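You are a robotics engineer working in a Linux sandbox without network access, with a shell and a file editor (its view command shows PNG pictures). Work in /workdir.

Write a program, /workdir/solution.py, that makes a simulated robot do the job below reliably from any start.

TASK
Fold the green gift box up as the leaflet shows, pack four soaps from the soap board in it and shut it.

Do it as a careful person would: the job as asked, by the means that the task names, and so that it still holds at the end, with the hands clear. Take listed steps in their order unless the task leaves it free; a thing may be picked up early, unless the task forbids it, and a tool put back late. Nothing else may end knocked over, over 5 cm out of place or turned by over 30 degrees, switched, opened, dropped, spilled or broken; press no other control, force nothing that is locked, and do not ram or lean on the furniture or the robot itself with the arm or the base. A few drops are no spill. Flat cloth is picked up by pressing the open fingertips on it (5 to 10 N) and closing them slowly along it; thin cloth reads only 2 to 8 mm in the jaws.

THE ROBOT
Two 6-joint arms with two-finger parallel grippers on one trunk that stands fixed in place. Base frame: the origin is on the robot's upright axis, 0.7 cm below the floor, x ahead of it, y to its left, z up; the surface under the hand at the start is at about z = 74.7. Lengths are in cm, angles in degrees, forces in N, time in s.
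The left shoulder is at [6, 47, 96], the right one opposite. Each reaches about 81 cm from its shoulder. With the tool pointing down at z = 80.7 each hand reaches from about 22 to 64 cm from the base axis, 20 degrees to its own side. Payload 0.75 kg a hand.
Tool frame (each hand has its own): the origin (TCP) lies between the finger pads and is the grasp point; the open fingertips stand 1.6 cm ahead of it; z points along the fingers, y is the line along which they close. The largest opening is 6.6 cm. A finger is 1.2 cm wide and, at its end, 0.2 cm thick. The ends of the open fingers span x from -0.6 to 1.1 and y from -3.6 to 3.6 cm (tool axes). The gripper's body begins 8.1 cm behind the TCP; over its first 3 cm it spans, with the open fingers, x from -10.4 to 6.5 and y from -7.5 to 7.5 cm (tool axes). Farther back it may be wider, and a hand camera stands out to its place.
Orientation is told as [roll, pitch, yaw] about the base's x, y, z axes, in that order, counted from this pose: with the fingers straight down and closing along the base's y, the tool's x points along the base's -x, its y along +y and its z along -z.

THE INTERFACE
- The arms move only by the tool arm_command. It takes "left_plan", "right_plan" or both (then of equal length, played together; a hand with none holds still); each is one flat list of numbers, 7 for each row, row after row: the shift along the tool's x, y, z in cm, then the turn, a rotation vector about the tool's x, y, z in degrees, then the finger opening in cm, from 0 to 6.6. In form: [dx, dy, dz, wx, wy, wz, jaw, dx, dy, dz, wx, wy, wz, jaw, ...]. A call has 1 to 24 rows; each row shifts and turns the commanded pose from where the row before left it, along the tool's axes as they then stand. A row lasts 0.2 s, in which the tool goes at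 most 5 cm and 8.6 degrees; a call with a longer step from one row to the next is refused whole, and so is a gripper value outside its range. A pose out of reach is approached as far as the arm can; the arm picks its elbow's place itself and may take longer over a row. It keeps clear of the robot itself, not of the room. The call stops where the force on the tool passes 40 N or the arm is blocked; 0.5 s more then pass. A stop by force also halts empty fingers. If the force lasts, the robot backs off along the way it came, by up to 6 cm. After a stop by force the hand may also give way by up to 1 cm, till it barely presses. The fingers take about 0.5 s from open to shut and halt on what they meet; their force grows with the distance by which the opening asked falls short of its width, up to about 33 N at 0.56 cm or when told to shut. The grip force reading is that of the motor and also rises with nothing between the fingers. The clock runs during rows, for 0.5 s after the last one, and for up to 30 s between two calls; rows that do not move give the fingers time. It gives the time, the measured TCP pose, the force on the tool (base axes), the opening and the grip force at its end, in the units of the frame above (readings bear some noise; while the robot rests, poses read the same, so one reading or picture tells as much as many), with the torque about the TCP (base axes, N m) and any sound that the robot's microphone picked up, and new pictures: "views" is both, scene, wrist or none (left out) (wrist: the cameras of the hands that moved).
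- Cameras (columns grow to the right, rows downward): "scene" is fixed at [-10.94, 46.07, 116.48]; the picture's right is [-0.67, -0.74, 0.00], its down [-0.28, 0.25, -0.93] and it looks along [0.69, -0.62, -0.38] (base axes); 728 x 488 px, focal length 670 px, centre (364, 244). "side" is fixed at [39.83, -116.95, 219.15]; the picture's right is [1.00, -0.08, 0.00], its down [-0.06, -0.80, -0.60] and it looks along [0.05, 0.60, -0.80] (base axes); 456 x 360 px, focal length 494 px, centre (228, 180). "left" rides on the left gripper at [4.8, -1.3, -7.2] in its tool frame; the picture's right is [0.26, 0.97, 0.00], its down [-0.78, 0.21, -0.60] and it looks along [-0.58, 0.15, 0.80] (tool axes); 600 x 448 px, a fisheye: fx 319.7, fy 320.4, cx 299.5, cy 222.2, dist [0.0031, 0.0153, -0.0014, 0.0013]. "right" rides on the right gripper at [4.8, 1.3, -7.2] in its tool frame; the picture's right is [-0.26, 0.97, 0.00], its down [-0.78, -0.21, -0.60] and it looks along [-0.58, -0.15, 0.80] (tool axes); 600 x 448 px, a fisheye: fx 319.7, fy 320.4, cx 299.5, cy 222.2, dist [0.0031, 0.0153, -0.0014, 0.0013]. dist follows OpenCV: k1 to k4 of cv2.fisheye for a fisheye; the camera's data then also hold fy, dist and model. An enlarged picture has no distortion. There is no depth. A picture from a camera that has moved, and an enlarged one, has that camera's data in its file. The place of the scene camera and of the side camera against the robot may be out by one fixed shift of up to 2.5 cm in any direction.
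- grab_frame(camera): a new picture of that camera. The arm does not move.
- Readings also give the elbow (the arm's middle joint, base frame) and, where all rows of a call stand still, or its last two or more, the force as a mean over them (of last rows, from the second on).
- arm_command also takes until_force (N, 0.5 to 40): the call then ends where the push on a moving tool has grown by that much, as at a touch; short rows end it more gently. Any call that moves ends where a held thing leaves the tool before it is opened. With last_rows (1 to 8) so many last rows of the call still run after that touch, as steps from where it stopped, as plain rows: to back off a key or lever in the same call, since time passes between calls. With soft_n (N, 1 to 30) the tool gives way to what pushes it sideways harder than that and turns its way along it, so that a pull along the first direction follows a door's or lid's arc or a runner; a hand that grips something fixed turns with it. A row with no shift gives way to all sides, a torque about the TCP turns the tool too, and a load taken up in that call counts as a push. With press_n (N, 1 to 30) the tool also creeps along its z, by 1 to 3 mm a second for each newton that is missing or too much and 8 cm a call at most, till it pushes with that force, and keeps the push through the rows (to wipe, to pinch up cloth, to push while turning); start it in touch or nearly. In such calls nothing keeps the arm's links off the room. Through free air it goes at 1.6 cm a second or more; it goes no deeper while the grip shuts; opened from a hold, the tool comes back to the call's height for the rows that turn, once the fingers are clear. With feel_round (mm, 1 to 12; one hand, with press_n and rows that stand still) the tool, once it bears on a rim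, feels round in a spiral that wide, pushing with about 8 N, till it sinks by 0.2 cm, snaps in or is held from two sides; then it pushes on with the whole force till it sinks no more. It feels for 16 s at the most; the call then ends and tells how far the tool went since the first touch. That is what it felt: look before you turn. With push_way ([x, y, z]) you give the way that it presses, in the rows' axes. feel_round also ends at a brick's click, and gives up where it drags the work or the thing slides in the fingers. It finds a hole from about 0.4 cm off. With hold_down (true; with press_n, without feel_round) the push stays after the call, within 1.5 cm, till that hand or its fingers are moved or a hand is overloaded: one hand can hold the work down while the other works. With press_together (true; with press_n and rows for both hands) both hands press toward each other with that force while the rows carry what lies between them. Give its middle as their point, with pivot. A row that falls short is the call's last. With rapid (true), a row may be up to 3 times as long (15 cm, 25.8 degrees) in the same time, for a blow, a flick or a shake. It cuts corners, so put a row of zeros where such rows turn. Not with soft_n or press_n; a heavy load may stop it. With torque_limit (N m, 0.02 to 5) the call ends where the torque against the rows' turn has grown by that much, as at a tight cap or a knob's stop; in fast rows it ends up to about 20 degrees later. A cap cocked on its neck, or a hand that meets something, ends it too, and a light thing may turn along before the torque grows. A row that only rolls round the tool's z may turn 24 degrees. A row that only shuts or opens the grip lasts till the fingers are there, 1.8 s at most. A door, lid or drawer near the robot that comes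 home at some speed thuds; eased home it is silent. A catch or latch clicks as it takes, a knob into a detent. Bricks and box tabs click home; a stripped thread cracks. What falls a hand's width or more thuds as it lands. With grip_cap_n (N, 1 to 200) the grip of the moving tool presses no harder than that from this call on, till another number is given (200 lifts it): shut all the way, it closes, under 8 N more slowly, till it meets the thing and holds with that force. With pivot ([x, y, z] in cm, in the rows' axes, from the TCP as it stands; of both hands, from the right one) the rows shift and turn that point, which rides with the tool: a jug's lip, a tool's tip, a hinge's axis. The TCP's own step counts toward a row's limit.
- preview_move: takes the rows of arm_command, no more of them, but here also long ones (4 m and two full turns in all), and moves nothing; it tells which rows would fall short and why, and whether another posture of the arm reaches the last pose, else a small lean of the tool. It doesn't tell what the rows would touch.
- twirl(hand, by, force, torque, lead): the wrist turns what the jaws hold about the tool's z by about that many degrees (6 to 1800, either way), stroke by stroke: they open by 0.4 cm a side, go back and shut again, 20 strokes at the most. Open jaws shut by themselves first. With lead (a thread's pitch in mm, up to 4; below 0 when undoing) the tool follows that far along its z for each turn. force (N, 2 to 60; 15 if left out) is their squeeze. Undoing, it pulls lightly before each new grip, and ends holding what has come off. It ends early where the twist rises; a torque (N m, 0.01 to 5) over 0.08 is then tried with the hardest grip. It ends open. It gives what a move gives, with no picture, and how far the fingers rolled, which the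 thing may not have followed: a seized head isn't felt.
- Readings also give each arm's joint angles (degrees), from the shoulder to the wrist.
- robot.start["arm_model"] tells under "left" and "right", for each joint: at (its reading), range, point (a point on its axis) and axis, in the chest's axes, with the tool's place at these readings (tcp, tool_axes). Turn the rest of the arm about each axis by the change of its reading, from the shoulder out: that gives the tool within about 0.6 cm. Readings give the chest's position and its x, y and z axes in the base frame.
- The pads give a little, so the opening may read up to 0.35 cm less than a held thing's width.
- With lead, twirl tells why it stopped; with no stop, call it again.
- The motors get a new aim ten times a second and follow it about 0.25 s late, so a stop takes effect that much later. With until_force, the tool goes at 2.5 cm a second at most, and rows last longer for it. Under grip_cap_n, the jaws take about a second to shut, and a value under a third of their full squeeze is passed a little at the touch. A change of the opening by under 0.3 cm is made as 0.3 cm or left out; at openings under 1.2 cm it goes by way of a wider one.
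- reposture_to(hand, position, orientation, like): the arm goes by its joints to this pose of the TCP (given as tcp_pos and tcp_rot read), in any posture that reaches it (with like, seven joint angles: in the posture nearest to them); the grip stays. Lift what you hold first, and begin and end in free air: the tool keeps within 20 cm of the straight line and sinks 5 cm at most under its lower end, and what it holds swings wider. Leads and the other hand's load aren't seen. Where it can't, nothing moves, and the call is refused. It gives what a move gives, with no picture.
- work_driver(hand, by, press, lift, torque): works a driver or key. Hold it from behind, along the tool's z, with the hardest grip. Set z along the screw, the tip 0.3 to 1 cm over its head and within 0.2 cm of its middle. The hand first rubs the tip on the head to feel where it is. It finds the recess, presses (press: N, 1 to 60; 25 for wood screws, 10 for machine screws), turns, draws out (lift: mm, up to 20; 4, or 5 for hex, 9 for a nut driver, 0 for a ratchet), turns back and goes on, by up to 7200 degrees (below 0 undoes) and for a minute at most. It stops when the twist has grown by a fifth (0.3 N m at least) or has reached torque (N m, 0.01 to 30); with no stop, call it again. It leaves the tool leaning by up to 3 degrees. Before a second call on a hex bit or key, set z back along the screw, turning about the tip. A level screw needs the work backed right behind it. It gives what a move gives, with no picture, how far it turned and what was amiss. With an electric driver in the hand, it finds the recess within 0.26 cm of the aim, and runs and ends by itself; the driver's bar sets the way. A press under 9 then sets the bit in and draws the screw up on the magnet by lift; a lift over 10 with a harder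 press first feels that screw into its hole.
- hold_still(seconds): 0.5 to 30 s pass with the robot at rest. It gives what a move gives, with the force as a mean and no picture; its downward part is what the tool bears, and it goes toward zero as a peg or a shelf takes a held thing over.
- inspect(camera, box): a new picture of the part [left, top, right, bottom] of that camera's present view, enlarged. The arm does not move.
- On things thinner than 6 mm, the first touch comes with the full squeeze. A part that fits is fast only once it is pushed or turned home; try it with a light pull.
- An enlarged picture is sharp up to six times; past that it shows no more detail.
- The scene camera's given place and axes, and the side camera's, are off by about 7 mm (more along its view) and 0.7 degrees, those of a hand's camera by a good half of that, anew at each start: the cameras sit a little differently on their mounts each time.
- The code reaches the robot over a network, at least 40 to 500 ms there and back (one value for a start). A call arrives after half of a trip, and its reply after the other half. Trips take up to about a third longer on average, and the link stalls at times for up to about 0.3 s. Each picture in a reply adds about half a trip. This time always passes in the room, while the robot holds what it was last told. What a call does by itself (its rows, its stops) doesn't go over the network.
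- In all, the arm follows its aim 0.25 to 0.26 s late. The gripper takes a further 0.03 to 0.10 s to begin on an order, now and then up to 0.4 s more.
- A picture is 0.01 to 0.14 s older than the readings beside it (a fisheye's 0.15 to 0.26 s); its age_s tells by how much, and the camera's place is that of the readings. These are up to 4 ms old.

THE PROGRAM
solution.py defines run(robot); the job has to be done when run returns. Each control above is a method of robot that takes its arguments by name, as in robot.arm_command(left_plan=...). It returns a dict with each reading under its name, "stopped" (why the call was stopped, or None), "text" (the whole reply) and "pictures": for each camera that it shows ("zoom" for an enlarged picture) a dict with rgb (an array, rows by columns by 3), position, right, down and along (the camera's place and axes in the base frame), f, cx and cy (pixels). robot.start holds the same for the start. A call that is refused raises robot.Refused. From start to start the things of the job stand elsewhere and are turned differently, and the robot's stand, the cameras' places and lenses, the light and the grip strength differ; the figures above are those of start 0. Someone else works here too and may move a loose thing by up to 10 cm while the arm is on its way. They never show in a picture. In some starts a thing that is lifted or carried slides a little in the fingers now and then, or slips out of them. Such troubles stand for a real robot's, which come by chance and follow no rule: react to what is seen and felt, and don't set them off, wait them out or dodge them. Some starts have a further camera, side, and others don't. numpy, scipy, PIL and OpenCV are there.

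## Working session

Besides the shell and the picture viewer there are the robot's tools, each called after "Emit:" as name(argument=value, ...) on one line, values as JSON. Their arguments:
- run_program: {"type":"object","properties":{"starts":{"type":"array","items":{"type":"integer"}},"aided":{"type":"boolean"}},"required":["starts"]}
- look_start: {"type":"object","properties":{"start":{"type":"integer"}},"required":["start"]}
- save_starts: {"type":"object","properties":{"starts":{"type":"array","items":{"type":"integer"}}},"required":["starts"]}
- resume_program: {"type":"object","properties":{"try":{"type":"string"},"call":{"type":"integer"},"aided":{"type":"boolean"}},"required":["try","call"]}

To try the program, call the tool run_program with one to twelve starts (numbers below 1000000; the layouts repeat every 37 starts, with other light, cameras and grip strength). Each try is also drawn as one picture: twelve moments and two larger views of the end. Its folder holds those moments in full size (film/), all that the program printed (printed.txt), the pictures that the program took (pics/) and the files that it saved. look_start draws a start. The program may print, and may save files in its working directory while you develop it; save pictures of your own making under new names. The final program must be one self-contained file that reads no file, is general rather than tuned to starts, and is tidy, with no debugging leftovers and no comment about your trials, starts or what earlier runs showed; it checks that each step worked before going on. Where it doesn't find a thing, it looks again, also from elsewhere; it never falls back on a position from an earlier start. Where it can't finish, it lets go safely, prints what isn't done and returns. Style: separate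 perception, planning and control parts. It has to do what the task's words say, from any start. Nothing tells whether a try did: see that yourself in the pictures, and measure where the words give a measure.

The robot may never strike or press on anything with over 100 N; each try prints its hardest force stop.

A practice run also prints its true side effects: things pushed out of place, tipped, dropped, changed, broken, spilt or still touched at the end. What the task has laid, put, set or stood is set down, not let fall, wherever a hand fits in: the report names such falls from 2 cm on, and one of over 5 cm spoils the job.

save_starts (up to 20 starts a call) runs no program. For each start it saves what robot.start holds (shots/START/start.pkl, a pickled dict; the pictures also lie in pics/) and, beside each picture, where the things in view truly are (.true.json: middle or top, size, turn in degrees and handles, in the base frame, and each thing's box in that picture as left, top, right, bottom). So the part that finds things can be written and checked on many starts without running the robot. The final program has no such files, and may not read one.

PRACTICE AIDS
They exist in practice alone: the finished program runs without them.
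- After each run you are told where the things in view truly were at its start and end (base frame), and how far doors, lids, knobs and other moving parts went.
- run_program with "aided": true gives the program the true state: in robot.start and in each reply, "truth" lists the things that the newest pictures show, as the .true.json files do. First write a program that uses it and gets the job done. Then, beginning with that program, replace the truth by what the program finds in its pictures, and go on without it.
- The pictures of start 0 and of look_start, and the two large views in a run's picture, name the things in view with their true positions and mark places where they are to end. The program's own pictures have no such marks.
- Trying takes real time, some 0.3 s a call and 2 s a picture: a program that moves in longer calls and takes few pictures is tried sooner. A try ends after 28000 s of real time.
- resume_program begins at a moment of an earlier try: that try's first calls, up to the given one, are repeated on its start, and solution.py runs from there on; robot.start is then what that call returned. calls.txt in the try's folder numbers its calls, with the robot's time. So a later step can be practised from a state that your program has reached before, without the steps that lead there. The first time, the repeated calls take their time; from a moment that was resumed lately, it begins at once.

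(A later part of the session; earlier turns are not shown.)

```bash
cd /workdir && cat src/40_room.py src/45_strokes.py
```

```text
# ======================================================================================
# Planning: room for the hands
# ======================================================================================

WIDE, TIP = 6.6, 1.6
FINGER = Solid([*product((-0.4, 0.85), (0, 0.2), (TIP,)), *product((-1.4, 1.4), (1.8,), (-1.5,)),
                *product((-2.8, 2.8), (0.7, 2.7), (-4.8,)), *product((-2, 2), (0.7, 2.7), (-7.4,))])
HOUSING = [Solid([*product((-1.7, 1.7), (-7.6, 7.6), (-7.3,)), *product((-3, 3), (-7.6, 7.6), (-9.7,))]),
           Solid(product((3.8, 6.5), (-2.6, 2.6), (-6.9, -9.7))),
           Solid(product((-4, 2.5), (-3.8, 3.8), (-9.7, -22))),
           Solid((x, y, z) for y in (-2.1, 2.1) for x, z in ((-10.4, -9.5), (-11.6, -11.8), (-7.3, -13.7), (-4, -11)))]
HOUSING_POINTS = np.vstack([solid.corners for solid in HOUSING])


def hand_points(jaws):
    """The corners of the gripper at these openings, in the tool's frame; the fingers come first."""
    one = FINGER.corners + np.asarray(jaws)[..., None, None] * EY / 2
    housing = np.broadcast_to(HOUSING_POINTS, (*np.shape(jaws), *HOUSING_POINTS.shape))
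    return np.concatenate([one, one * [1, -1, 1], housing], -2)


def hand_distance(T, jaw, points, fingers=True):
    """How near the gripper comes to any of the points."""
    local = apply(inverse(T), points)
    local = local[length(local - [0, 0, -9]) < 19]
    near = [solid.distance(local).min(initial=5) for solid in HOUSING]
    if fingers:
        local[:, 1] = np.abs(local[:, 1]) - jaw / 2
        near.append(FINGER.distance(local).min(initial=5))
    return min(near)


def hand_skin(way):
    """Points all over the gripper at a waypoint."""
    pieces = [solid.corners for solid in HOUSING] + [(FINGER.corners + EY * way.jaw / 2) * [1, s, 1] for s in (-1, 1)]
    points = np.vstack([(c[:, None] * share + c * (1 - share)).reshape(-1, 3) for c in pieces for share in (0.25, 0.5)])
    return apply(way.pose, np.unique(np.round(points), axis=0))


Way = namedtuple("Way", "pose jaw wrench", defaults=[np.zeros(6)])
Phase = namedtuple("Phase", "ways step grip touching pause", defaults=[2.5, None, True, 0])


def touch(R, point, finger=0, jaw=0.0, force=(0, 0, 0), squeeze=0.0):
    """The waypoint that puts a fingertip (0: the middle between the two) on a point."""
    lever = R @ [0.25, finger * jaw / 2, TIP]
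    return Way(pose(R, point - lever), max(0.0, jaw - squeeze), np.r_[force, np.cross(lever, force)])


def moved(T, way):
    return Way(T @ way.pose, way.jaw, (way.wrench.reshape(2, 3) @ T[:3, :3].T).ravel())


def raised(way, height):
    return Way(shift(z=height) @ way.pose, way.jaw)


def withdrawn(way, distance):
    return Way(way.pose @ shift(z=-distance), way.jaw)


def upright(closing):
    """The tool pointing down, with its fingers closing along a level direction."""
    return np.c_[np.cross(closing, -EZ), closing, -EZ]


def leaning(towards, angle):
    """The turn that tips the wrist towards a level direction."""
    return turn(np.cross(EZ, unit(towards)) * angle)


class Room:
    """The table, and how far each point is from the things on it and from the robot's trunk."""

    def __init__(self, table, top, heights):
        self.table, self.corner = table, MAP_CORNER + EZ * table
        x, y, z = np.indices(MAP_SHAPE) + self.corner[:, None, None, None]
        trunk = (x < 18.3) & (z > table + 2.5) & (z < 84.3) | (np.hypot(x - 6, np.abs(y) - 47) < 11)
        self.distances = ndimage.distance_transform_edt(~trunk & (z - table > heights[..., None] - 0.5)) - 0.5
        self.depths = ndimage.distance_transform_edt(top) - ndimage.distance_transform_edt(~top)

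    def _cells(self, points):
        return tuple(np.moveaxis(np.clip(points - self.corner + 0.5, 0, np.subtract(MAP_SHAPE, 1)).astype(int), -1, 0))

    def clearance(self, points):
        return self.distances[self._cells(points)]

    def support(self, points):
        """How far points lie inside the table's edge."""
        return self.depths[self._cells(points)[:2]]

    def spare(self, kin, poses, jaw, fingers=True):
        """The room that an arm has at each pose, in cm; below 0 it cannot be there."""
        q, reach = kin.postures(poses)
        joints = np.minimum(q - kin.limits[:, 0], kin.limits[:, 1] - q).min(-1)
        room = np.min([reach - 0.8, (joints - 6) / 4, (q[:, 4] - 12) / 4], 0)
        reached = room > -1
        points = apply_each(poses[reached], hand_points(jaw))
        housing, tips = points[:, -len(HOUSING_POINTS):], points[:, [0, len(FINGER.corners)]]
        footing = np.where(tips[..., 2] < self.table + 0.7, self.support(tips) - 1, 9)
        room[reached] = np.min([room[reached], footing.min(-1), 4 * (housing[..., 2].min(-1) - self.table - 0.5),
                                self.clearance(points if fingers else housing).min(-1) - 0.3], 0)
        return room


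# ======================================================================================
# Planning: strokes (each gives the phases of one hand's motion, in the box's frame)
# ======================================================================================

def ahead(v, z, u=0.0):
    return np.array([u, v, z])


def pin(box, point, force, lean, heading, spin):
    """Hold the card down with the shut fingers."""
    R = leaning([cosd(heading), sind(heading), 0], lean) @ turn(EZ * (heading + spin)) @ DOWN
    on = touch(R, np.add(point, EZ * 0.25))
    return [Phase([raised(on, 9), raised(on, 1.5)], touching=False),
            Phase([on, touch(R, np.add(point, EZ * 0.25), force=-EZ * force)]),
            Phase([on, withdrawn(raised(on, 1), 10)])]


def lift(box, name, top, flip, lean, along=0.0):
    """Bend a panel up with one hand: one fingertip pins the card inside the crease, the other raises the edge.

    Card springs back, so it takes three strokes: two that pinch the edge and one that
    pushes the face, and this one goes on to the angle top and stays there for a while.
    """
    panel, angle = PANELS[name], box.folds[name]
    width = ((panel.corners - panel.pivot[:2]) @ panel.outward[:2]).max()
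    span = width * cosd(angle)
    roomy = max(WIDE - 0.8 - span, (WIDE - span) / 2)
    inset = min(roomy + 0.5 * (angle > 55), 0.45 if name == "inner" else width - 0.6)
    start, end, force, cap = (-2.4, 32, 22, 9) if angle < 5 else (-1, 44, 12, 5)
    level = turn(panel.outward * lean) @ upright(flip * panel.outward)
    grip_height = width * sind(angle - start) - inset * sind(start)

    def slope(tilt):
        return np.degrees(np.arcsin(min(1, (grip_height + inset * sind(tilt)) / width)))

    def gap(tilt):
        return min(WIDE, width * cosd(slope(tilt)) + inset * cosd(tilt))

    def way(tilt, jaw=WIDE, height=0.0, push=0.0, squeeze=0.0, inside=inset):
        point = panel.pivot + panel.axis * along - panel.outward * inside + EZ * (0.1 + height + 0.6 * abs(sind(lean)))
        return touch(turn(panel.axis * tilt) @ level, point, -flip, min(WIDE, jaw), -EZ * push, squeeze)

    if angle > 40:
        start = 1
    entry, tilts = min(inset, roomy - 0.5 * (angle > 25)), np.linspace(start, end, 8)
    phases = [Phase([way(start, height=8, inside=entry), way(start, height=max(1.2, grip_height - 1.5), inside=entry),
                     way(start, height=0.9)], touching=False),
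              Phase([way(start), way(start, push=force)])]
    if angle > 40:
        phases += [Phase([way(t, gap(t) + 0.2, push=force) for t in tilts], grip=8)]
    else:
        phases += [Phase([way(start, gap(start), push=force, squeeze=s) for s in (0, 0.8)], grip=cap),
                   Phase([way(t, gap(t), push=force, squeeze=1) for t in tilts[1:]])]
    if top and slope(end) > 48:
        left = 180 - min(top, 132 + np.degrees(np.arcsin(0.7 * inset / width)))
        jaw = (inset * sind(left) - CARD / 2) / sind(end + left)
        phases += [Phase([way(end, jaw + more, push=8) for more in (0.8, 0, 0)], 0.3, 20, pause=7)]
    return phases + [Phase([way(end, gap(end) + 0.4, push=6), way(end - 15, push=6), way(5, push=6),
                            way(5, height=0.3)], 0.5),
                     Phase([way(5, height=8, inside=inset - 0.3)], touching=False)]


def swing_ear(box, name, flip, lean):
    """Take an ear by its faces from above, bend it far in, wait, and bring it back square."""
    _, s, t = name
    start, side = box.folds[name], box.folds["side", s]

    def way(angle, jaw=0.0):
        def ear_pose(ahead_by):
            return box.folded({name: angle, ("side", s): max(side, min(88, side + ahead_by + (angle - start) / 3))}).poses[name]
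        grasp = np.c_[np.cross(flip * EZ, -s * EX), flip * EZ, -s * EX]
        R = ear_pose(14)[:3, :3] @ turn(EZ * lean * s * t) @ grasp
        return touch(R, apply(ear_pose(0), [s * 12.6, t * 11.3, 0]), 0, jaw)

    loose = way(91, 2.5)
    return [Phase([withdrawn(way(start, 4), 8), way(start, 4)], touching=False),
            Phase([way(start)], grip=15),
            Phase([way(a) for a in np.linspace(start, 152, 20)], pause=7),
            Phase([way(a) for a in np.linspace(152, 91, 9)]),
            Phase([loose]),
            Phase([withdrawn(loose, 8)], touching=False)]


def roll_front(box, u, flip, ease):
    """Raise the front wall by its bent inner wall, then turn the inner wall over with the upper finger."""
    def way(v, z, jaw=0.0, force=(0, 0, 0), lean=42):
        return touch(leaning(EY, lean) @ upright(flip * EY), ahead(v, z, u), -flip, jaw, force)

    def over(angle):
        v, z = 8.75 - 3.7 * sind(angle), 6.1 + 3.7 * cosd(angle)
        return way(v, z, (8.4 + 0.11 * z - v) / (cosd(42) + 0.11 * sind(42)), -EZ * min(10, (angle - 60) / 3))

    edge = FRONT_Y + WALL + 6.3 * cosd(box.folds["inner"]) + 1
    arc = zip(np.linspace(7.4, 8.2, 12), np.linspace(8, 108, 12), np.clip(np.arange(12) - 4, 0, 4.6))
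    rising = [way(FRONT_Y + r * cosd(e), r * sind(e), jaw, 4 * ahead(-sind(e), cosd(e)), 42 - ease * max(0, 1 - e / 50))
              for r, e, jaw in arc]
    end = Way(*over(130)[:2])
    clear = moved(shift(0, 0.4, 3.5), end._replace(jaw=end.jaw + 0.6))
    return [Phase([way(edge + 1, 8, lean=42 - ease), way(edge, 1, lean=42 - ease)], touching=False),
            Phase(rising, 1),
            Phase([over(a) for a in (60, 70, 80, 90, 100, 110, 120, 130, 130)], 0.25),
            Phase([end, clear, withdrawn(clear, 5)], 1)]


def squeeze_front(box, u, flip, lean):
    """Straddle the half-turned inner wall and the front wall, and bring them together."""
    R = leaning(EX * u, lean) @ upright(flip * EY)

    def way(angle, force=None, more=0.0):
        v = np.interp(angle, [120, 180], [8.3, 7.3]) - 3.8 * sind(angle)
        outer = np.interp(angle, [120, 160], [8.8, 8.4])
        push = 5 + 14 * sind(angle) if force is None else force
        return touch(R, ahead(v, 6 + 3.8 * cosd(angle), u), -flip, outer - v + more, -EZ * push)

    near, loose = way(120, 0, 1.2), way(180, 0)._replace(jaw=5)
    return [Phase([raised(near, 7), raised(near, 1.5)], touching=False),
            Phase([near, way(130), way(140), way(148), way(148)], 0.4, 40),
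            Phase([way(a) for a in (156, 164, 172, 180, 180)], 0.3),
            Phase([way(180, 0), loose, loose, raised(loose, 9)])]


def raise_back(box, s, flip, lean):
    """Lift the lid by one of its wings, which starts the back wall's crease."""
    def way(angle, jaw=0.0, force=0.0):
        R = leaning(EY, 0.6 * angle - 15 - lean) @ leaning(-s * EX, 14) @ upright(flip * EX)
        point = apply(box.folded({"back": angle}).poses["lid"], [s * (WING_X - 0.4), -22.3, 2.4])
        return touch(R, point, 0, jaw, force * ahead(sind(angle - 20), cosd(angle - 20)))

    start, loose = box.folds["back"], way(32, 4.5)
    return [Phase([withdrawn(way(start, 5), 7), way(start, 5)], touching=False),
            Phase([way(start)], grip=7),
            Phase([way(a, force=4) for a in np.linspace(start, 56, 10)], 1.5, pause=3),
            Phase([way(a) for a in np.linspace(56, 32, 4)]),
            Phase([loose]),
            Phase([withdrawn(loose, 8)], touching=False)]


def behind_lid(box, back, lid, radius, distance):
    return apply(box.folded({"back": back, "lid": lid}).poses["lid"], [0, -FRONT_Y - WALL - radius, -distance])


def push_lid(box, states, spin):
    """Push the lid from behind through these angles of back wall and lid; the last ones let it come back."""
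    def way(back, lid, distance=0.35):
        R = leaning(-EY, np.interp(back + lid, [90, 170], [45, 20])) @ turn(EZ * spin) @ DOWN
        return touch(R, behind_lid(box, back, lid, 13, distance))

    now = box.folds["back"], box.folds["lid"]
    peak = int(np.argmax(np.sum(states, 1)))
    before = moved(shift(y=-6 if sum(now) < 30 else -4), way(*now, 2.35))
    after = moved(shift(y=-3), way(*states[-1], 2.35))
    return [Phase([raised(before, 9), before], touching=False),
            Phase([way(*now)] + [way(*state) for state in states[:peak + 1] if sum(state) > sum(now)], 1.2, pause=4),
            Phase([way(*state) for state in states[peak + 1:]] + [after], 1.5)]


def cup_lid(box, flip):
    """Hold the lid half shut with one finger while the other backs the back wall, then follow it down."""
    def way(back, lid, distance=0.2, force=8.0):
        tip = behind_lid(box, back, lid, 4.5, distance)
        _, v, z = tip - ahead(-8.35, 4.2)
        lean = 45 if lid < 50 else min(45, atand(z, v))
        push = force * (back > 80) * ahead(sind(back + lid), cosd(back + lid))
        return touch(leaning(-EY, lean) @ upright(flip * EY), tip, flip, 5.4 if lid < 57 else v / cosd(lean), push)

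    back, lid = min(box.folds["back"], 70), min(box.folds["lid"], 45)
    before, end = way(back, lid, 2.2), way(90, 90, force=0)
    return [Phase([moved(shift(0, -4, 4), before), before], touching=False),
            Phase([way(back, lid), way(70, lid + 4), way(89, lid + 6), way(89, 50), way(89, 58), way(89, 58)], 0.8),
            Phase([way(89, 66), way(89, 74), way(89, 74)], 0.5),
            Phase([way(89, 82), way(90, 90), way(90, 90)], 0.5),
            Phase([end, moved(shift(0, -3, 9), end)])]


def tuck_flap(box, flip, lean):
    """Stand before the front wall as a stop, then bend the flap in and lead it behind the inner wall."""
    R = leaning(EY, 45 + lean) @ upright(flip * EX)

    def way(v, z):
        return touch(R, ahead(v, z), 0, 3)

    def on_flap(lid, flap, distance=0.4, force=7.0):
        pose_of_flap = box.folded({"back": 89, "lid": lid, "flap": flap}).poses["flap"]
        return touch(R, apply(pose_of_flap, [0, FLAP_Y - 2.8, -distance]), 0, 3, force * ahead(-1, -0.3))

    lid, flap = np.clip(box.folds["lid"], 56, 66), min(box.folds["flap"], 100)
    return [Phase([way(13, 9), way(9.8, 4)], touching=False),
            Phase([way(8.9, 4)], 0.5),
            Phase([way(13, 6), way(14, 13), on_flap(lid, flap, 4, 0), on_flap(lid, flap, 1.8, 0)], touching=False),
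            Phase([on_flap(lid, flap, force=0)] + [on_flap(lid, a) for a in (*np.linspace(flap, 104, 6)[1:], 104)], 0.4),
            Phase([on_flap(a, 104) for a in (68, 72, 76, 76)], 0.4),
            Phase([way(9, 7.2), way(14, 12)], 1)]


def drag_flat(box, point, spin, lean):
    """Press two fingertips on the card, so that it follows them."""
    closing = np.array([cosd(spin), sind(spin), 0])
    R = turn(closing * lean) @ upright(closing)
    place = np.add(point, EZ * (0.1 + 0.6 * abs(sind(lean))))
    on = touch(R, place, 0, 4)
    return [Phase([raised(on, 9), raised(on, 1.2)], touching=False),
            Phase([on, touch(R, place, 0, 4, -EZ * 13)]),
            Phase([on, raised(on, 9)], touching=False)]


def drag_wall(box, name, along, flip, lean):
    """Take a standing wall by its faces."""
    panel, T = PANELS[name], box.poses[name]
    R = T[:3, :3] @ turn(EZ * lean) @ turn(panel.axis * -90) @ upright(flip * panel.outward)
    held = touch(R, apply(T, panel.pivot + panel.axis * along + panel.outward * 3.3))
    loose = held._replace(jaw=4)
    return [Phase([withdrawn(loose, 8), loose], touching=False),
            Phase([held], grip=12),
            Phase([loose]),
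            Phase([withdrawn(loose, 8)], touching=False)]
```

```bash
cd /workdir && cat src/47_planner.py src/50_arm.py src/60_driver.py dev/load.py
```

```text
# ======================================================================================
# Planning: which strokes, where the box has to lie for them, and the ways in between
# ======================================================================================

AMPLE = 3.0
COSTS = {"lean": 1 / 90, "ease": 1 / 50, "along": 1 / 40}
FLOOR_CORNERS = np.array(list(product((-7, 7), (-6, 6), (0,))))


class Part:
    """One hand's share of a step: a stroke, with the values that its options may take."""

    def __init__(self, hand, stroke, box, later=(), fingers=True, **options):
        options = {key: value if isinstance(value, list) else [value] for key, value in options.items()}
        box = box.placed(np.eye(4))
        card = np.vstack([box.folded(folds).surface(1.2) for folds in ({}, *later)]) if later is not None else None
        self.hand, self.stroke, self.fingers = hand, stroke, fingers
        self.choices = [dict(zip(options, values)) for values in product(*options.values())]
        self.keys, self.holds, self.limits, self.merits = [], [], [], []
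        for choice in self.choices:
            phases = stroke(box, **choice)
            keys = self._thinned([way for phase in phases for way in phase.ways])
            self.keys.append(keys)
            self.holds.append(phases[1 if len(phases) < 4 else 2].ways[-1])
            self.limits.append(AMPLE if card is None else 3 * min(hand_distance(*key[:2], card, False) for key in keys))
            self.merits.append(max(0.3, 1 - sum(abs(choice[key]) * COSTS[key] for key in choice if key in COSTS)))

    @staticmethod
    def _thinned(ways):
        keys = []
        for way in ways:
            if all(np.dot(separation(way.pose, key.pose), [1, 0.2]) > 2.5 for key in keys):
                keys.append(way)
        return keys + [min(ways, key=lambda way: way.pose[2, 3])]

    def beside(self, holder):
        """The room between each hold of the other hand and each choice of this one."""
        skins = [hand_skin(hold) for hold in holder.holds]
        return np.array([[min(hand_distance(*key[:2], skin) for key in keys) - 1.0 for keys in self.keys]
                         for skin in skins])

    def rate(self, room, kin, frames):
        """How well each choice would go with the box at each frame; at 0 or below it would not."""
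        values = np.tile(np.minimum(self.limits, AMPLE), (len(frames), 1))
        for value, keys in zip(values.T, self.keys):
            for key in keys:
                alive = value > 0
                value[alive] = np.minimum(value[alive], room.spare(kin, frames[alive] @ key.pose, key.jaw, self.fingers))
            alive = np.flatnonzero(value > 0)
            rolls = kin.postures(frames[alive, None] @ np.array([key.pose for key in keys[:-1]]))[0][..., 5]
            value[alive[np.abs(np.diff(rolls)).max(-1, initial=0) > 150]] = -1
        return values * self.merits


class Plan:
    """Parts that follow one another; each hand keeps its last hold while the other one moves."""

    def __init__(self, *parts, supported=True):
        self.parts, self.supported, self.links = parts, supported, {}
        for i, part in enumerate(parts):
            holders = [k for k in range(i) if parts[k].hand != part.hand]
            if holders:
                self.links[i] = holders[-1], part.beside(parts[holders[-1]])

    def rate(self, room, kins, frames):
        """How well the plan would go at each frame, and the best choice for each part there."""
        values = [part.rate(room, kins[part.hand], frames) for part in self.parts]
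        for i, (holder, gaps) in reversed(self.links.items()):
            follow = np.array([np.minimum(values[i], gap).max(1) for gap in gaps]).T
            values[holder] = np.minimum(values[holder], follow + 0.01 * values[holder] * (follow > 0))
        picks = []
        for i, value in enumerate(values):
            holder, gaps = self.links.get(i, (None, None))
            picks.append((value if gaps is None else np.minimum(value, gaps[picks[holder]])).argmax(1))
        total = np.min([value.max(1) for i, value in enumerate(values) if i not in self.links], 0)
        if self.supported:
            total = np.minimum(total, room.support(apply_each(frames, FLOOR_CORNERS)).min(1))
        return total, np.array(picks).T


Move = namedtuple("Move", "hand stroke choice")


class Planner:
    def __init__(self, room, kins):
        self.room, self.kins = room, kins
        self.random = np.random.default_rng(0)

    def choose(self, plans, frame):
        """The value and the moves of the best of the plans, with the box at a frame."""
        rated = [(*plan.rate(self.room, self.kins, frame[None]), plan) for plan in plans]
        value, picks, plan = max(rated, key=lambda entry: entry[0][0])
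        return value[0], [Move(part.hand, part.stroke, part.choices[k]) for part, k in zip(plan.parts, picks[0])]

    def slide_room(self, box, frames):
        """The room that the box has at each of these frames."""
        outline = np.unique(np.round(box.placed(np.eye(4)).outlines(3) * 2), axis=0) / 2
        clearance = np.min([self.room.clearance(apply_each(frames, few)).min(-1) for few in np.array_split(outline, 8)], 0)
        return np.minimum(clearance, self.room.support(apply_each(frames, np.array([[0, -3, 0]])))[..., 0] - 4)

    def station(self, wants, box):
        """The best place for the box to be slid to, for one plan out of each list: its value and the way there."""
        ranges = np.arange(-24, 25, 1.5), np.arange(-36, 37, 2.0), np.arange(-100, 101, 5.0)
        frames = np.tile(np.eye(4), (*map(len, ranges), 1, 1))
        frames[..., :3, :3] = [turn(EZ * yaw) @ box.frame[:3, :3] for yaw in ranges[2]]
        frames[..., :3, 3] = box.frame[:3, 3] + np.stack(np.meshgrid(*ranges[:2], [0], indexing="ij"), -1)
        here = tuple(len(r) // 2 for r in ranges)
        room = self.slide_room(box, frames)
        toll = np.where(room >= min(0.4, room[here]), 1 + 3 * np.clip(2 - room, 0, 3), np.inf)
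        effort = np.full(toll.shape, np.inf)
        effort[here] = 0
        lengths = length(np.moveaxis(np.indices((3, 3, 3)) - 1, 0, -1))
        for _ in range(45):
            effort = np.minimum(effort, ndimage.grey_erosion(effort, structure=1 - lengths, mode="nearest") + toll)
        cells = np.argwhere(np.isfinite(effort))
        cells = cells[np.argsort(effort[tuple(cells.T)], kind="stable")]
        best = -np.inf, -np.inf, here
        for few in np.array_split(cells, len(cells) // 1500 + 1):
            few = tuple(few.T)
            discount = 1 / (1 + effort[few] / 40)
            if AMPLE * discount[0] < best[0]:
                break
            values = np.min([np.max([plan.rate(self.room, self.kins, frames[few])[0] for plan in plans], 0)
                             for plans in wants], 0)
            k = (values * discount).argmax()
            best = max(best, (values[k] * discount[k], values[k], tuple(axis[k] for axis in few)))
        path = [best[2]]
        while path[-1] != here:
            around = np.clip(np.argwhere(lengths > 0) - 1 + path[-1], 0, np.subtract(toll.shape, 1))
            costs = effort[tuple(around.T)] + lengths[lengths > 0]
            path.append(tuple(around[costs.argmin()]))
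        return best[1], [frames[cell] for cell in path[::-1]]

    def leg(self, box, path, parts):
        """The longest straight start of a path along which one of the parts can drag the box: its move and frames."""
        least = self.slide_room(box, np.array(path)).min()
        for end in path[:0:-1]:
            frames = np.array([blend(path[0], end, t) for t in np.linspace(0, 1, 9)])
            if end is not path[1] and self.slide_room(box, frames).min() < min(least, 1):
                continue
            value, part = max(((p.rate(self.room, self.kins[p.hand], frames).min(0), p) for p in parts),
                              key=lambda entry: entry[0].max())
            if value.max() > 0.3:
                return Move(part.hand, part.stroke, part.choices[value.argmax()]), frames
        return None, None

    def route(self, hand, start, goal, things):
        """Waypoints through free air from one waypoint to another, clear of the room and of these points."""
        kin, jaw = self.kins[hand], max(start.jaw, goal.jaw)

        def room_at(poses):
            near = min(hand_distance(T, opening, things) for T in poses for opening in {start.jaw, goal.jaw})
            return min(near - 0.5, self.room.spare(kin, np.array(poses), jaw).min() + 1)

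        def above(T, height):
            q = kin.solve(shift(z=max(0, self.room.table + height - T[2, 3])) @ T)
            return np.maximum(q, [-360, -360, min(kin.crook + 22, kin.solve(T)[2]), -360, -360, -360])

        wanted, routes = min(2.5, room_at([start.pose, goal.pose]) - 0.3), []
        for height in (0, 12, 17, 23, 30, 36):
            a, b = above(start.pose, height), above(goal.pose, height)
            shares = np.linspace(0, 1, int(max(np.abs(b - a).max() / 7, separation(start.pose, goal.pose)[0] / 3)) + 2)
            poses = [kin.forward(above(kin.forward(a + (b - a) * t), height)) for t in shares]
            climbs = [blend(A, B, t) for A, B in ((start.pose, poses[0]), (goal.pose, poses[-1])) for t in (0.3, 0.6)]
            ways = [Way(T, start.jaw + (goal.jaw - start.jaw) * t) for T, t in zip(poses, shares)]
            routes.append((room_at(poses + climbs), ways + [goal]))
            if routes[-1][0] >= wanted:
                break
        return max(routes, key=lambda entry: entry[0])[1]

    def vantages(self, hand, mount, targets, distances, height, count):
        """Poses, as unlike as may be, from which a hand's camera looks at one of the targets."""
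        kin, poses, draw = self.kins[hand], [], self.random.uniform
        for _ in range(1500):
            R = leaning([*self.random.normal(size=2), 0], draw(0, 55)) @ turn(EZ * draw(-180, 180)) @ DOWN
            sight = R @ mount[:3, 2]
            place = self.random.choice(targets) - sight * draw(*distances) - R @ mount[:3, 3]
            if sight[2] < -0.5 and place[2] > self.room.table + height:
                poses.append(pose(R, place))
        poses = np.reshape(poses, (-1, 4, 4))
        q = kin.postures(poses)[0]
        good = (self.room.spare(kin, poses, WIDE) > 3) & (np.abs(q[:, 3]) < 60) & (np.abs(q[:, 5]) < 130)
        poses, q = poses[good], q[good] * [2, 2, 1, 1, 1, 0.5]
        picks = [0] if len(q) else []
        while 0 < len(picks) < min(count, len(q)):
            picks.append(length(q[:, None] - q[picks]).min(1).argmax())
        return [poses[k] for k in sorted(picks, key=lambda k: q[k, 5])]


# ======================================================================================
# Control: the arms
# ======================================================================================

class Arm:
    """Turns true tool poses into rows, allowing for encoder offsets, sag and friction.

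    A joint trails its command by a fixed play against its last motion. A Kalman filter
    learns that play, the sag and the error of the assumed commanded pose from free moves.
    """

    PLAY = np.array([0.2, 1.15, 0.3, 0.13, 0.32, 0.25])
    SAG = np.array([0.0, 0.55, 0.3, 0.0, 0.0, 0.0])
    STIFFNESS = np.array([2.5, 7.0, 4.5, 1.2, 2.0, 0.6])
    NOISE = np.array([0.07, 0.17, 0.17, 0.12, 0.17, 0.2])

    def __init__(self, start, hand):
        self.hand = hand
        self.kin = Kinematics(start, hand)
        self.offset = np.zeros(6)
        self.read(start)
        self.aim = self.joints.copy()
        self.jaw = float(np.clip(self.gap, 0, 6.6))
        self.heading = np.zeros(6)
        self.commanded = self.kin.forward(self.joints - self.SAG)
        self.anchor = self.commanded[:3, 3].copy()
        self.state = np.r_[np.zeros(6), self.PLAY, self.SAG]
        self.spread = np.diag(np.r_[[0.2] * 6, self.PLAY * 0.25, 0.05, 0.3, 0.2, 0.1, 0.1, 0.1] ** 2)

    def read(self, reply):
        name = self.hand + "_"
        R = Rotation.from_euler("xyz", reply[name + "tcp_rot"], degrees=True).as_matrix() @ DOWN
        self.reading = pose(R, reply[name + "tcp_pos"])
        q = np.array(reply[name + "joint angles"])[Kinematics.JOINTS] * self.kin.sign
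        J = self.kin.jacobian(q)[:3]
        miss = self.reading[:3, 3] - self.kin.forward(q)[:3, 3]
        self.joints = q + J.T @ np.linalg.solve(J @ J.T + 0.01 * np.eye(3), miss)
        self.gap = reply[name + "finger_gap"]
        self.force = np.array(reply[name + "wrist_force"])

    @property
    def pose(self):
        """Where the tool truly is."""
        return self.kin.forward(self.joints + self.offset)

    @property
    def goal(self):
        """The true pose that the tool was last sent to."""
        return self.kin.forward(self.aim + self.offset)

    def _lag_model(self, q):
        arm = self.kin.forward(q)[:3, 3] - self.anchor
        carry = np.eye(6)
        carry[:3, 3:] = np.radians(np.cross(np.eye(3), arm)).T
        J = self.kin.jacobian(q)
        to_joints = np.linalg.solve(J.T @ J + 1e-3 * np.eye(6), J.T)
        return np.c_[to_joints @ carry, -np.diag(self.heading), np.eye(6)]

    def row(self, q_true, jaw, wrench):
        """The row that brings the joints to these true angles, pushing with a wrench (N, N cm)."""
        q = q_true - self.offset
        J = self.kin.jacobian(q)
        strain = (np.degrees(wrench[:3] @ J[:3]) + wrench[3:] @ J[3:]) / 100 / self.STIFFNESS
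        self.heading = np.clip(self.heading + (q - self.aim) / 0.12, -1, 1)
        self.heading = np.clip(self.heading + 2 * strain / (0.25 + 0.25 * self.PLAY), -1, 1)
        self.aim, self.jaw = q, float(np.clip(jaw, 0, 6.6))
        step = inverse(self.commanded) @ self.kin.forward(q + strain - self._lag_model(q) @ self.state)
        move, spin = step[:3, 3], turn_vector(step[:3, :3])
        move = move * min(1, 4.95 / (length(move) + 1e-9))
        spin = spin * min(1, 8.55 / (length(spin) + 1e-9))
        self.commanded = self.commanded @ pose(turn(spin), move)
        return [float(x) for x in (*move, *spin, self.jaw)]

    def learn(self):
        """Update the lag model after a move that ended in free air."""
        H = self._lag_model(self.aim)
        noise = self.NOISE + self.PLAY * (1 - np.abs(self.heading))
        self.spread += np.diag(np.r_[[0] * 12, self.NOISE * 0.15] ** 2)
        expected = H @ self.spread @ H.T + np.diag(noise ** 2)
        gain, most = self.spread @ H.T @ np.linalg.inv(expected), 3.5 * np.sqrt(np.diag(expected))
        self.state += gain @ np.clip(self.joints - self.aim, -most, most)
        self.spread -= gain @ H @ self.spread

    def resynchronise(self):
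        """After a stop the commanded pose is known only roughly: start from the readings."""
        self.aim = self.joints.copy()
        self.heading[:] = 0
        self.state[:6] = 0
        self.commanded = self.kin.forward(self.joints - self.state[12:])
        self.anchor = self.commanded[:3, 3].copy()
        self.spread[:6, :] = self.spread[:, :6] = 0
        self.spread[:6, :6] = 4 * np.eye(6)


class Driver:
    """Sends waypoints to the robot and keeps its readings."""

    def __init__(self, robot):
        self.robot = robot
        self.arms = {hand: Arm(robot.start, hand) for hand in HANDS}
        self.cameras = {name: Camera(picture, self.arms.get(name)) for name, picture in robot.start["pictures"].items()}
        self.wrenches = {hand: np.zeros(6) for hand in HANDS}
        self.clicks = 0

    def _note(self, reply):
        for arm in self.arms.values():
            arm.read(reply)
        self.clicks += sum(line.count("click") for line in reply["text"].splitlines() if line.startswith("heard"))
        return reply

    def view(self, name):
        return View(self.cameras[name], self._note(self.robot.grab_frame(camera=name))["pictures"][name])

    def wait(self, seconds):
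        self._note(self.robot.hold_still(seconds=seconds))

    def way(self, hand):
        """The waypoint that a hand was last sent to."""
        return Way(self.arms[hand].goal, self.arms[hand].jaw, self.wrenches[hand])

    def _send(self, hand, rows, grip):
        for first in range(0, len(rows), 24):
            order = {hand + "_plan": [x for row in rows[first:first + 24] for x in row]}
            reply = self._note(self.robot.arm_command(**order, **({"grip_cap_n": grip} if grip else {})))
            if reply["stopped"] or "out of reach" in reply["text"]:
                self.arms[hand].resynchronise()
                self.wrenches[hand] = np.zeros(6)
                return False
        return True

    def set_jaw(self, hand, jaw, grip=None):
        """Move the fingers alone, and wait until they are there."""
        self.arms[hand].jaw = float(jaw)
        return self._send(hand, [[0, 0, 0, 0, 0, 0, float(jaw)]], grip)

    def move(self, hand, ways, step=2.5, grip=None, touching=True):
        """Go through the waypoints; False if the robot stopped on the way."""
        arm, rows, last = self.arms[hand], [], self.way(hand)
        for way in ways:
            distance, angle = separation(last.pose, way.pose)
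            count = int(max(distance / step, angle / 8)) + 1
            for t in np.arange(1, count + 1) / count:
                rows.append(arm.row(arm.kin.solve(blend(last.pose, way.pose, t)), last.jaw + (way.jaw - last.jaw) * t,
                                    last.wrench + (way.wrench - last.wrench) * t))
            last = way
        self.wrenches[hand] = last.wrench
        done = self._send(hand, rows, grip)
        if done and not touching:
            arm.learn()
        return done

    def play(self, hand, phase):
        if len(phase.ways) == 1 and max(separation(self.arms[hand].goal, phase.ways[0].pose)) < 0.01:
            done = self.set_jaw(hand, phase.ways[0].jaw, phase.grip)
        else:
            done = self.move(hand, phase.ways, phase.step, phase.grip, phase.touching)
        if done and phase.pause:
            self.wait(phase.pause)
        return done

    def bear_down(self, hand, force):
        """Raise a hand's push until it reads this force."""
        for _ in range(4):
            way, missing = self.way(hand), force - self.arms[hand].force[2]
            if missing < 2 or not 0 < -way.wrench[2] < 55:
                break
            self.move(hand, [way._replace(wrench=way.wrench * (1 - min(missing + 2, 12) / way.wrench[2]))] * 2)

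    def back_off(self, hand):
        """Stop pushing, loosen the fingers and leave along the tool's axis."""
        arm = self.arms[hand]
        loose = Way(shift(z=0.3) @ arm.pose, min(WIDE, arm.gap + 2) if arm.gap > 0.1 else 0.0)
        self.move(hand, [loose._replace(jaw=min(WIDE, arm.gap))] + [loose] * 3)
        self.move(hand, [withdrawn(raised(loose, 2), 7)], 1.5, touching=False)


import glob,pickle,json,sys,time
for f in sorted(glob.glob('/workdir/src/*.py')): exec(compile(open(f).read(),f,'exec'))
np.set_printoptions(precision=2,suppress=True,linewidth=200)
def draw(view,box,col=(255,0,255),S=1):
    im=np.ascontiguousarray(cv2.resize(view.rgb.astype('u1'),None,fx=S,fy=S)[...,::-1])
    for n,T in box.poses.items():
        P=apply(T,np.c_[RIMS[n][0],np.zeros(len(RIMS[n][0]))]+[0,0,np.sign((view.pose[:3,3]-T[:3,3])@T[:3,2])*.15])
        for q in view.project(P[~box.hides(P,view.pose[:3,3])]):
            if abs(q).max()<2000: cv2.circle(im,tuple(np.round((q+.5)*S-.5).astype(int).tolist()),1,col,-1)
    return im
def sheet(ims,cols,w=500,out='/workdir/pics/m.png'):
    ims=[cv2.resize(i,(w,w*3//4),interpolation=cv2.INTER_AREA) for i in ims]
    while len(ims)%cols: ims.append(0*ims[0])
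    cv2.imwrite(out,np.vstack([np.hstack(ims[i:i+cols]) for i in range(0,len(ims),cols)]))
```

```bash
cd /workdir; cat old/x.py
```

```text
import pickle,builtins
np.set_printoptions(precision=2,suppress=True,linewidth=200)
_log=open('log.txt','w')
def print(*a): builtins.print(*a,file=_log,flush=True)
def keep(r,name): pickle.dump(r,open(name+'.pkl','wb'))
def tr(r):
    o=[]
    for t in r.get('truth',[]):
        if t['name']=='green gift box': o.insert(0,f"box{t['centre']} {t['yaw']%360-180} t{t['tilt']}")
        elif 'now' in t: o.append(''.join(w[0] for w in t['name'].split()[3:]).ljust(2,'_')+'=%d'%t['now'])
    new=[x for x in o[:1]+sorted(o[1:]) if _last.get(x[:3])!=x];_last.update({x[:3]:x for x in o});return ' '.join(new)
_last={}
def true_box(r):
    th={t['name'][15:]:t for t in r['truth'] if t['name'].startswith('green')}
    M={'back wall':(0,-8.16),'right side':(-9.65,0),'left side':(9.65,0),'front wall':(0,8.15)}
    A=np.array([M[k] for k in M if k in th]+[(0,0)]);Bq=np.array([th[k]['pivot'][:2] for k in M if k in th]+[th['']['centre'][:2]])
    a=A-A.mean(0);b=Bq-Bq.mean(0);an=atand((a[:,0]*b[:,1]-a[:,1]*b[:,0]).sum(),(a*b).sum())
    return flat_pose(*(Bq.mean(0)-turn(EZ*an)[:2,:2]@A.mean(0)),an,(np.mean(th['']['foot_top_z'])+th['']['centre'][2])/2)
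class Bot:
    def __init__(s,robot):
        s.robot=robot;s.r=robot.start;s.n=0
        s.a={h:Arm(s.r,h) for h in HANDS}
        s.cam={k:Camera(p,s.a.get(k)) for k,p in s.r['pictures'].items()};s.cams={k:{a:b for a,b in p.items() if a!='rgb'} for k,p in s.r['pictures'].items()};s.W=np.eye(4)
    def save(s):
        pickle.dump((s.n,{h:{k:v for k,v in a.__dict__.items() if k!='kin'} for h,a in s.a.items()},{k:(c.mount,c.correction,c.doubt) for k,c in s.cam.items()},s.cams,s.W),open('st%03d.pkl'%s.n,'wb'))
    def load(s,run,n):
        s.n,d,cs,s.cams,s.W=pickle.load(open('/workdir/runs/%s/st%03d.pkl'%(run,n),'rb'))
        for h in d: s.a[h].__dict__.update(d[h])
        for k in cs:
            c=s.cam[k]=Camera.__new__(Camera);c.arm=s.a.get(k);c.mount,c.correction,c.doubt=cs[k]
        return s
    def views(s): return [View(s.cam[k],p) for k,p in s.r['pictures'].items()]
    def B(s): return s.W@true_box(s.r)
    def park(s,h,jaw=6.6): return (pose(turn(EZ*(-20 if h=='left' else 20))@DOWN,[34,32 if h=='left' else -32,100]),jaw)
    def calibrate(s):
        V=s.views();box,sc=search_box(V,Box(np.eye(4)),[42,0,74.2],45,np.arange(0,360,4.));rng=np.random.default_rng(0);s.quiet=1
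        for h,o in (('right','left'),('left','right')):
            s.go(**{o:s.park(o)});a=s.a[h];qs=[]
            while len(qs)<10:
                q=rng.uniform([-90,-20,20,-50,25,-120],[90,60,120,50,110,120]);T,e,w,_=a.kin.links(q);C=T@s.cam[h].mount
                d=(box.frame[2,3]-C[2,3])/C[2,2];p=apply(inverse(box.frame),C[:3,3]+d*C[:3,2]);t=apply(inverse(box.frame),T[:3,3])
                if 15<d<35 and abs(p[0])<10 and -25<p[1]<15 and t[2]>9 and t[0]<8 and w[0]<box.frame[0,3]+8 and T[0,3]>28 and w[0]>22 and w[2]>95 and T[2,2]<-.55: qs.append(q)
            for q in sorted(qs,key=lambda q:q[5]):
                q0=a.aim+a.offset
                s.go(**{h:[(a.kin.forward(q0+(q-q0)*k),6.6) for k in (.25,.5,.75,1,1,1)]},views='wrist');V+=s.views()
        s.go(left=s.park('left'))
        box,dbt,n=fit_box(V,box,calibrate=True,reaches=(50,40,30,20,12,8,4,3,3));s.W=box.frame@inverse(true_box(s.r));s.quiet=0
        print('CAL',s.n,n,box.frame[:3,3]-true_box(s.r)[:3,3],yaw_of(s.W),s.cam['left'].correction,s.cam['right'].correction);s.save()
    def zoom(s,P,rad=20,cam='scene'):
        p=s.cams[cam];d=np.array(P)-p['position'];z=d@p['along'];x=p['cx']+p['f']*(d@p['right'])/z;y=p['cy']+p['f']*(d@p['down'])/z;r=p['f']*rad/z
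        s.r=s.robot.inspect(camera=cam,box=[int(max(0,x-r)),int(max(0,y-r*.67)),int(min(2*p['cx'],x+r)),int(min(2*p['cy'],y+r*.67))]);s.n+=1;tbox(s);s.save();keep(s.r,'r%03d'%s.n)
    def go(s,left=None,right=None,v=2.5,w=6.,views=None,tag='',free=True,**kw):
        paths={h:p if isinstance(p,list) else [p] for h,p in (('left',left),('right',right)) if p is not None}
        rows={h:[] for h in paths}
        for i in range(max(map(len,paths.values()))):
            n=1
            for h,p in paths.items():
                d,a=separation(s.a[h].goal,p[min(i,len(p)-1)][0]);n=max(n,int(np.ceil(d/v)),int(np.ceil(a/w)))
            for h,p in paths.items():
                T,j,*f=p[min(i,len(p)-1)];a=s.a[h];A=a.goal;j0=a.jaw;f=f[0] if f else np.zeros(6);f0=getattr(a,'f',np.zeros(6));a.f=f
                for k in range(1,n+1): rows[h].append(a.row(a.kin.solve(blend(A,T,k/n)),j0+(j-j0)*k/n,f0+(f-f0)*k/n))
        N=len(next(iter(rows.values())))
        for i in range(0,N,24):
            args={h+'_plan':[x for r in rows[h][i:i+24] for x in r] for h in rows}
            if views and i+24>=N: args['views']=views
            s.r=s.robot.arm_command(**args,**kw); s.n+=1
            odd=[l for l in s.r['text'].split('\n') if not l.startswith(('left_','right_','chest','clock','truth','stops so far')) and 'joints allow' not in l and 'picture' not in l]
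            if odd: print('  !!',[l[:200] for l in odd])
            if s.r['stopped']: break
        for h in HANDS: s.a[h].read(s.r)
        for h in rows:
            a=s.a[h]
            if tag or not getattr(s,'quiet',0): print(s.n,tag,h[0],'e',(a.pose[:3,3]-a.goal[:3,3]).round(1),'F',a.force.round().astype(int),'gap',a.gap,s.r[h+'_finger_force'],tr(s.r))
            if s.r['stopped'] or 'out of reach' in s.r['text']: a.resynchronise()
            elif free: a.learn()
        tbox(s);s.save()
        if views: keep(s.r,'r%03d'%s.n)
        if 'out of reach' in s.r['text'] and not getattr(s,'lax',0): raise SystemExit
        return s.r
def tipat(R,p,side=0,jaw=0.): return (pose(R,np.array(p)-R@[.25,side*jaw/2,1.6]),jaw)
def setup4(robot):
    b=Bot(robot); b.a['right'].offset=np.array([-0.69,0.08,-0.3,1.37,2.28,-2.47])
    b.cams=pickle.load(open('/workdir/shots/4/start.pkl','rb'))['pictures']
    return b,shift(-.58,.18,.14)@true_box(robot.start)
def tool(lean_dir,lean,yaw):
    "wrist leans toward heading lean_dir by lean; yaw: heading of tool -x"
    return turn(np.cross(EZ,[cosd(lean_dir),sind(lean_dir),0])*lean)@turn(EZ*yaw)@DOWN
def ang(r,n):
    return ([t['now'] for t in r['truth'] if t['name']=='green gift box '+n]+[0])[0]

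def at(R,p,side=0,jaw=0.,F=(0,0,0)):
    lever=R@[.25,side*jaw/2,1.6];return pose(R,np.array(p)-lever),jaw,np.r_[F,np.cross(lever,F)]
NAMES={('side',-1):'right side',('side',1):'left side',('wing',-1):'right lid wing',('wing',1):'left lid wing','flap':'lid flap','inner':'inner wall','top':'wall top','front':'front wall','back':'back wall','lid':'lid'}
for s_ in (-1,1):
    for t_ in (-1,1): NAMES['ear',s_,t_]=('left' if s_>0 else 'right')+(' front' if t_>0 else ' back')+' ear'
def tbox(b):
    d={t['name'][15:]:t['now'] for t in b.r['truth'] if 'now' in t};f=b.cams.setdefault('folds',{});f.update({k:d[v] for k,v in NAMES.items() if v in d});return Box(b.B(),f)
def ready(b,h,Rs,p):
    a=b.a[h];return min(Rs,key=lambda R:abs(a.kin.solve(pose(R,p))[5]))
def drag(b,x,y,yaw,h='right',p=(0,-5)):
    a=b.a[h];B=b.B();G=flat_pose(x,y,yaw,B[2,3]);d=unit(G[:3,3]-B[:3,3])
    Q=lambda B,dz=0,F=(0,0,0):at(B[:3,:3]@DOWN,apply(B,[*p,.1+dz]),0,6.6,F)
    b.go(**{h:[(shift(0,0,6)@a.goal,6.6),Q(B,10),Q(B,1.2)]})
    b.go(**{h:[Q(B),Q(B,0,-10*EZ),Q(B,0,-10*EZ+3*d),Q(G,0,-10*EZ+3*d),Q(G,0,-10*EZ+3*d),Q(G,0,-10*EZ),Q(G,0,-10*EZ),Q(G,8)]},v=1,tag='drag')
```

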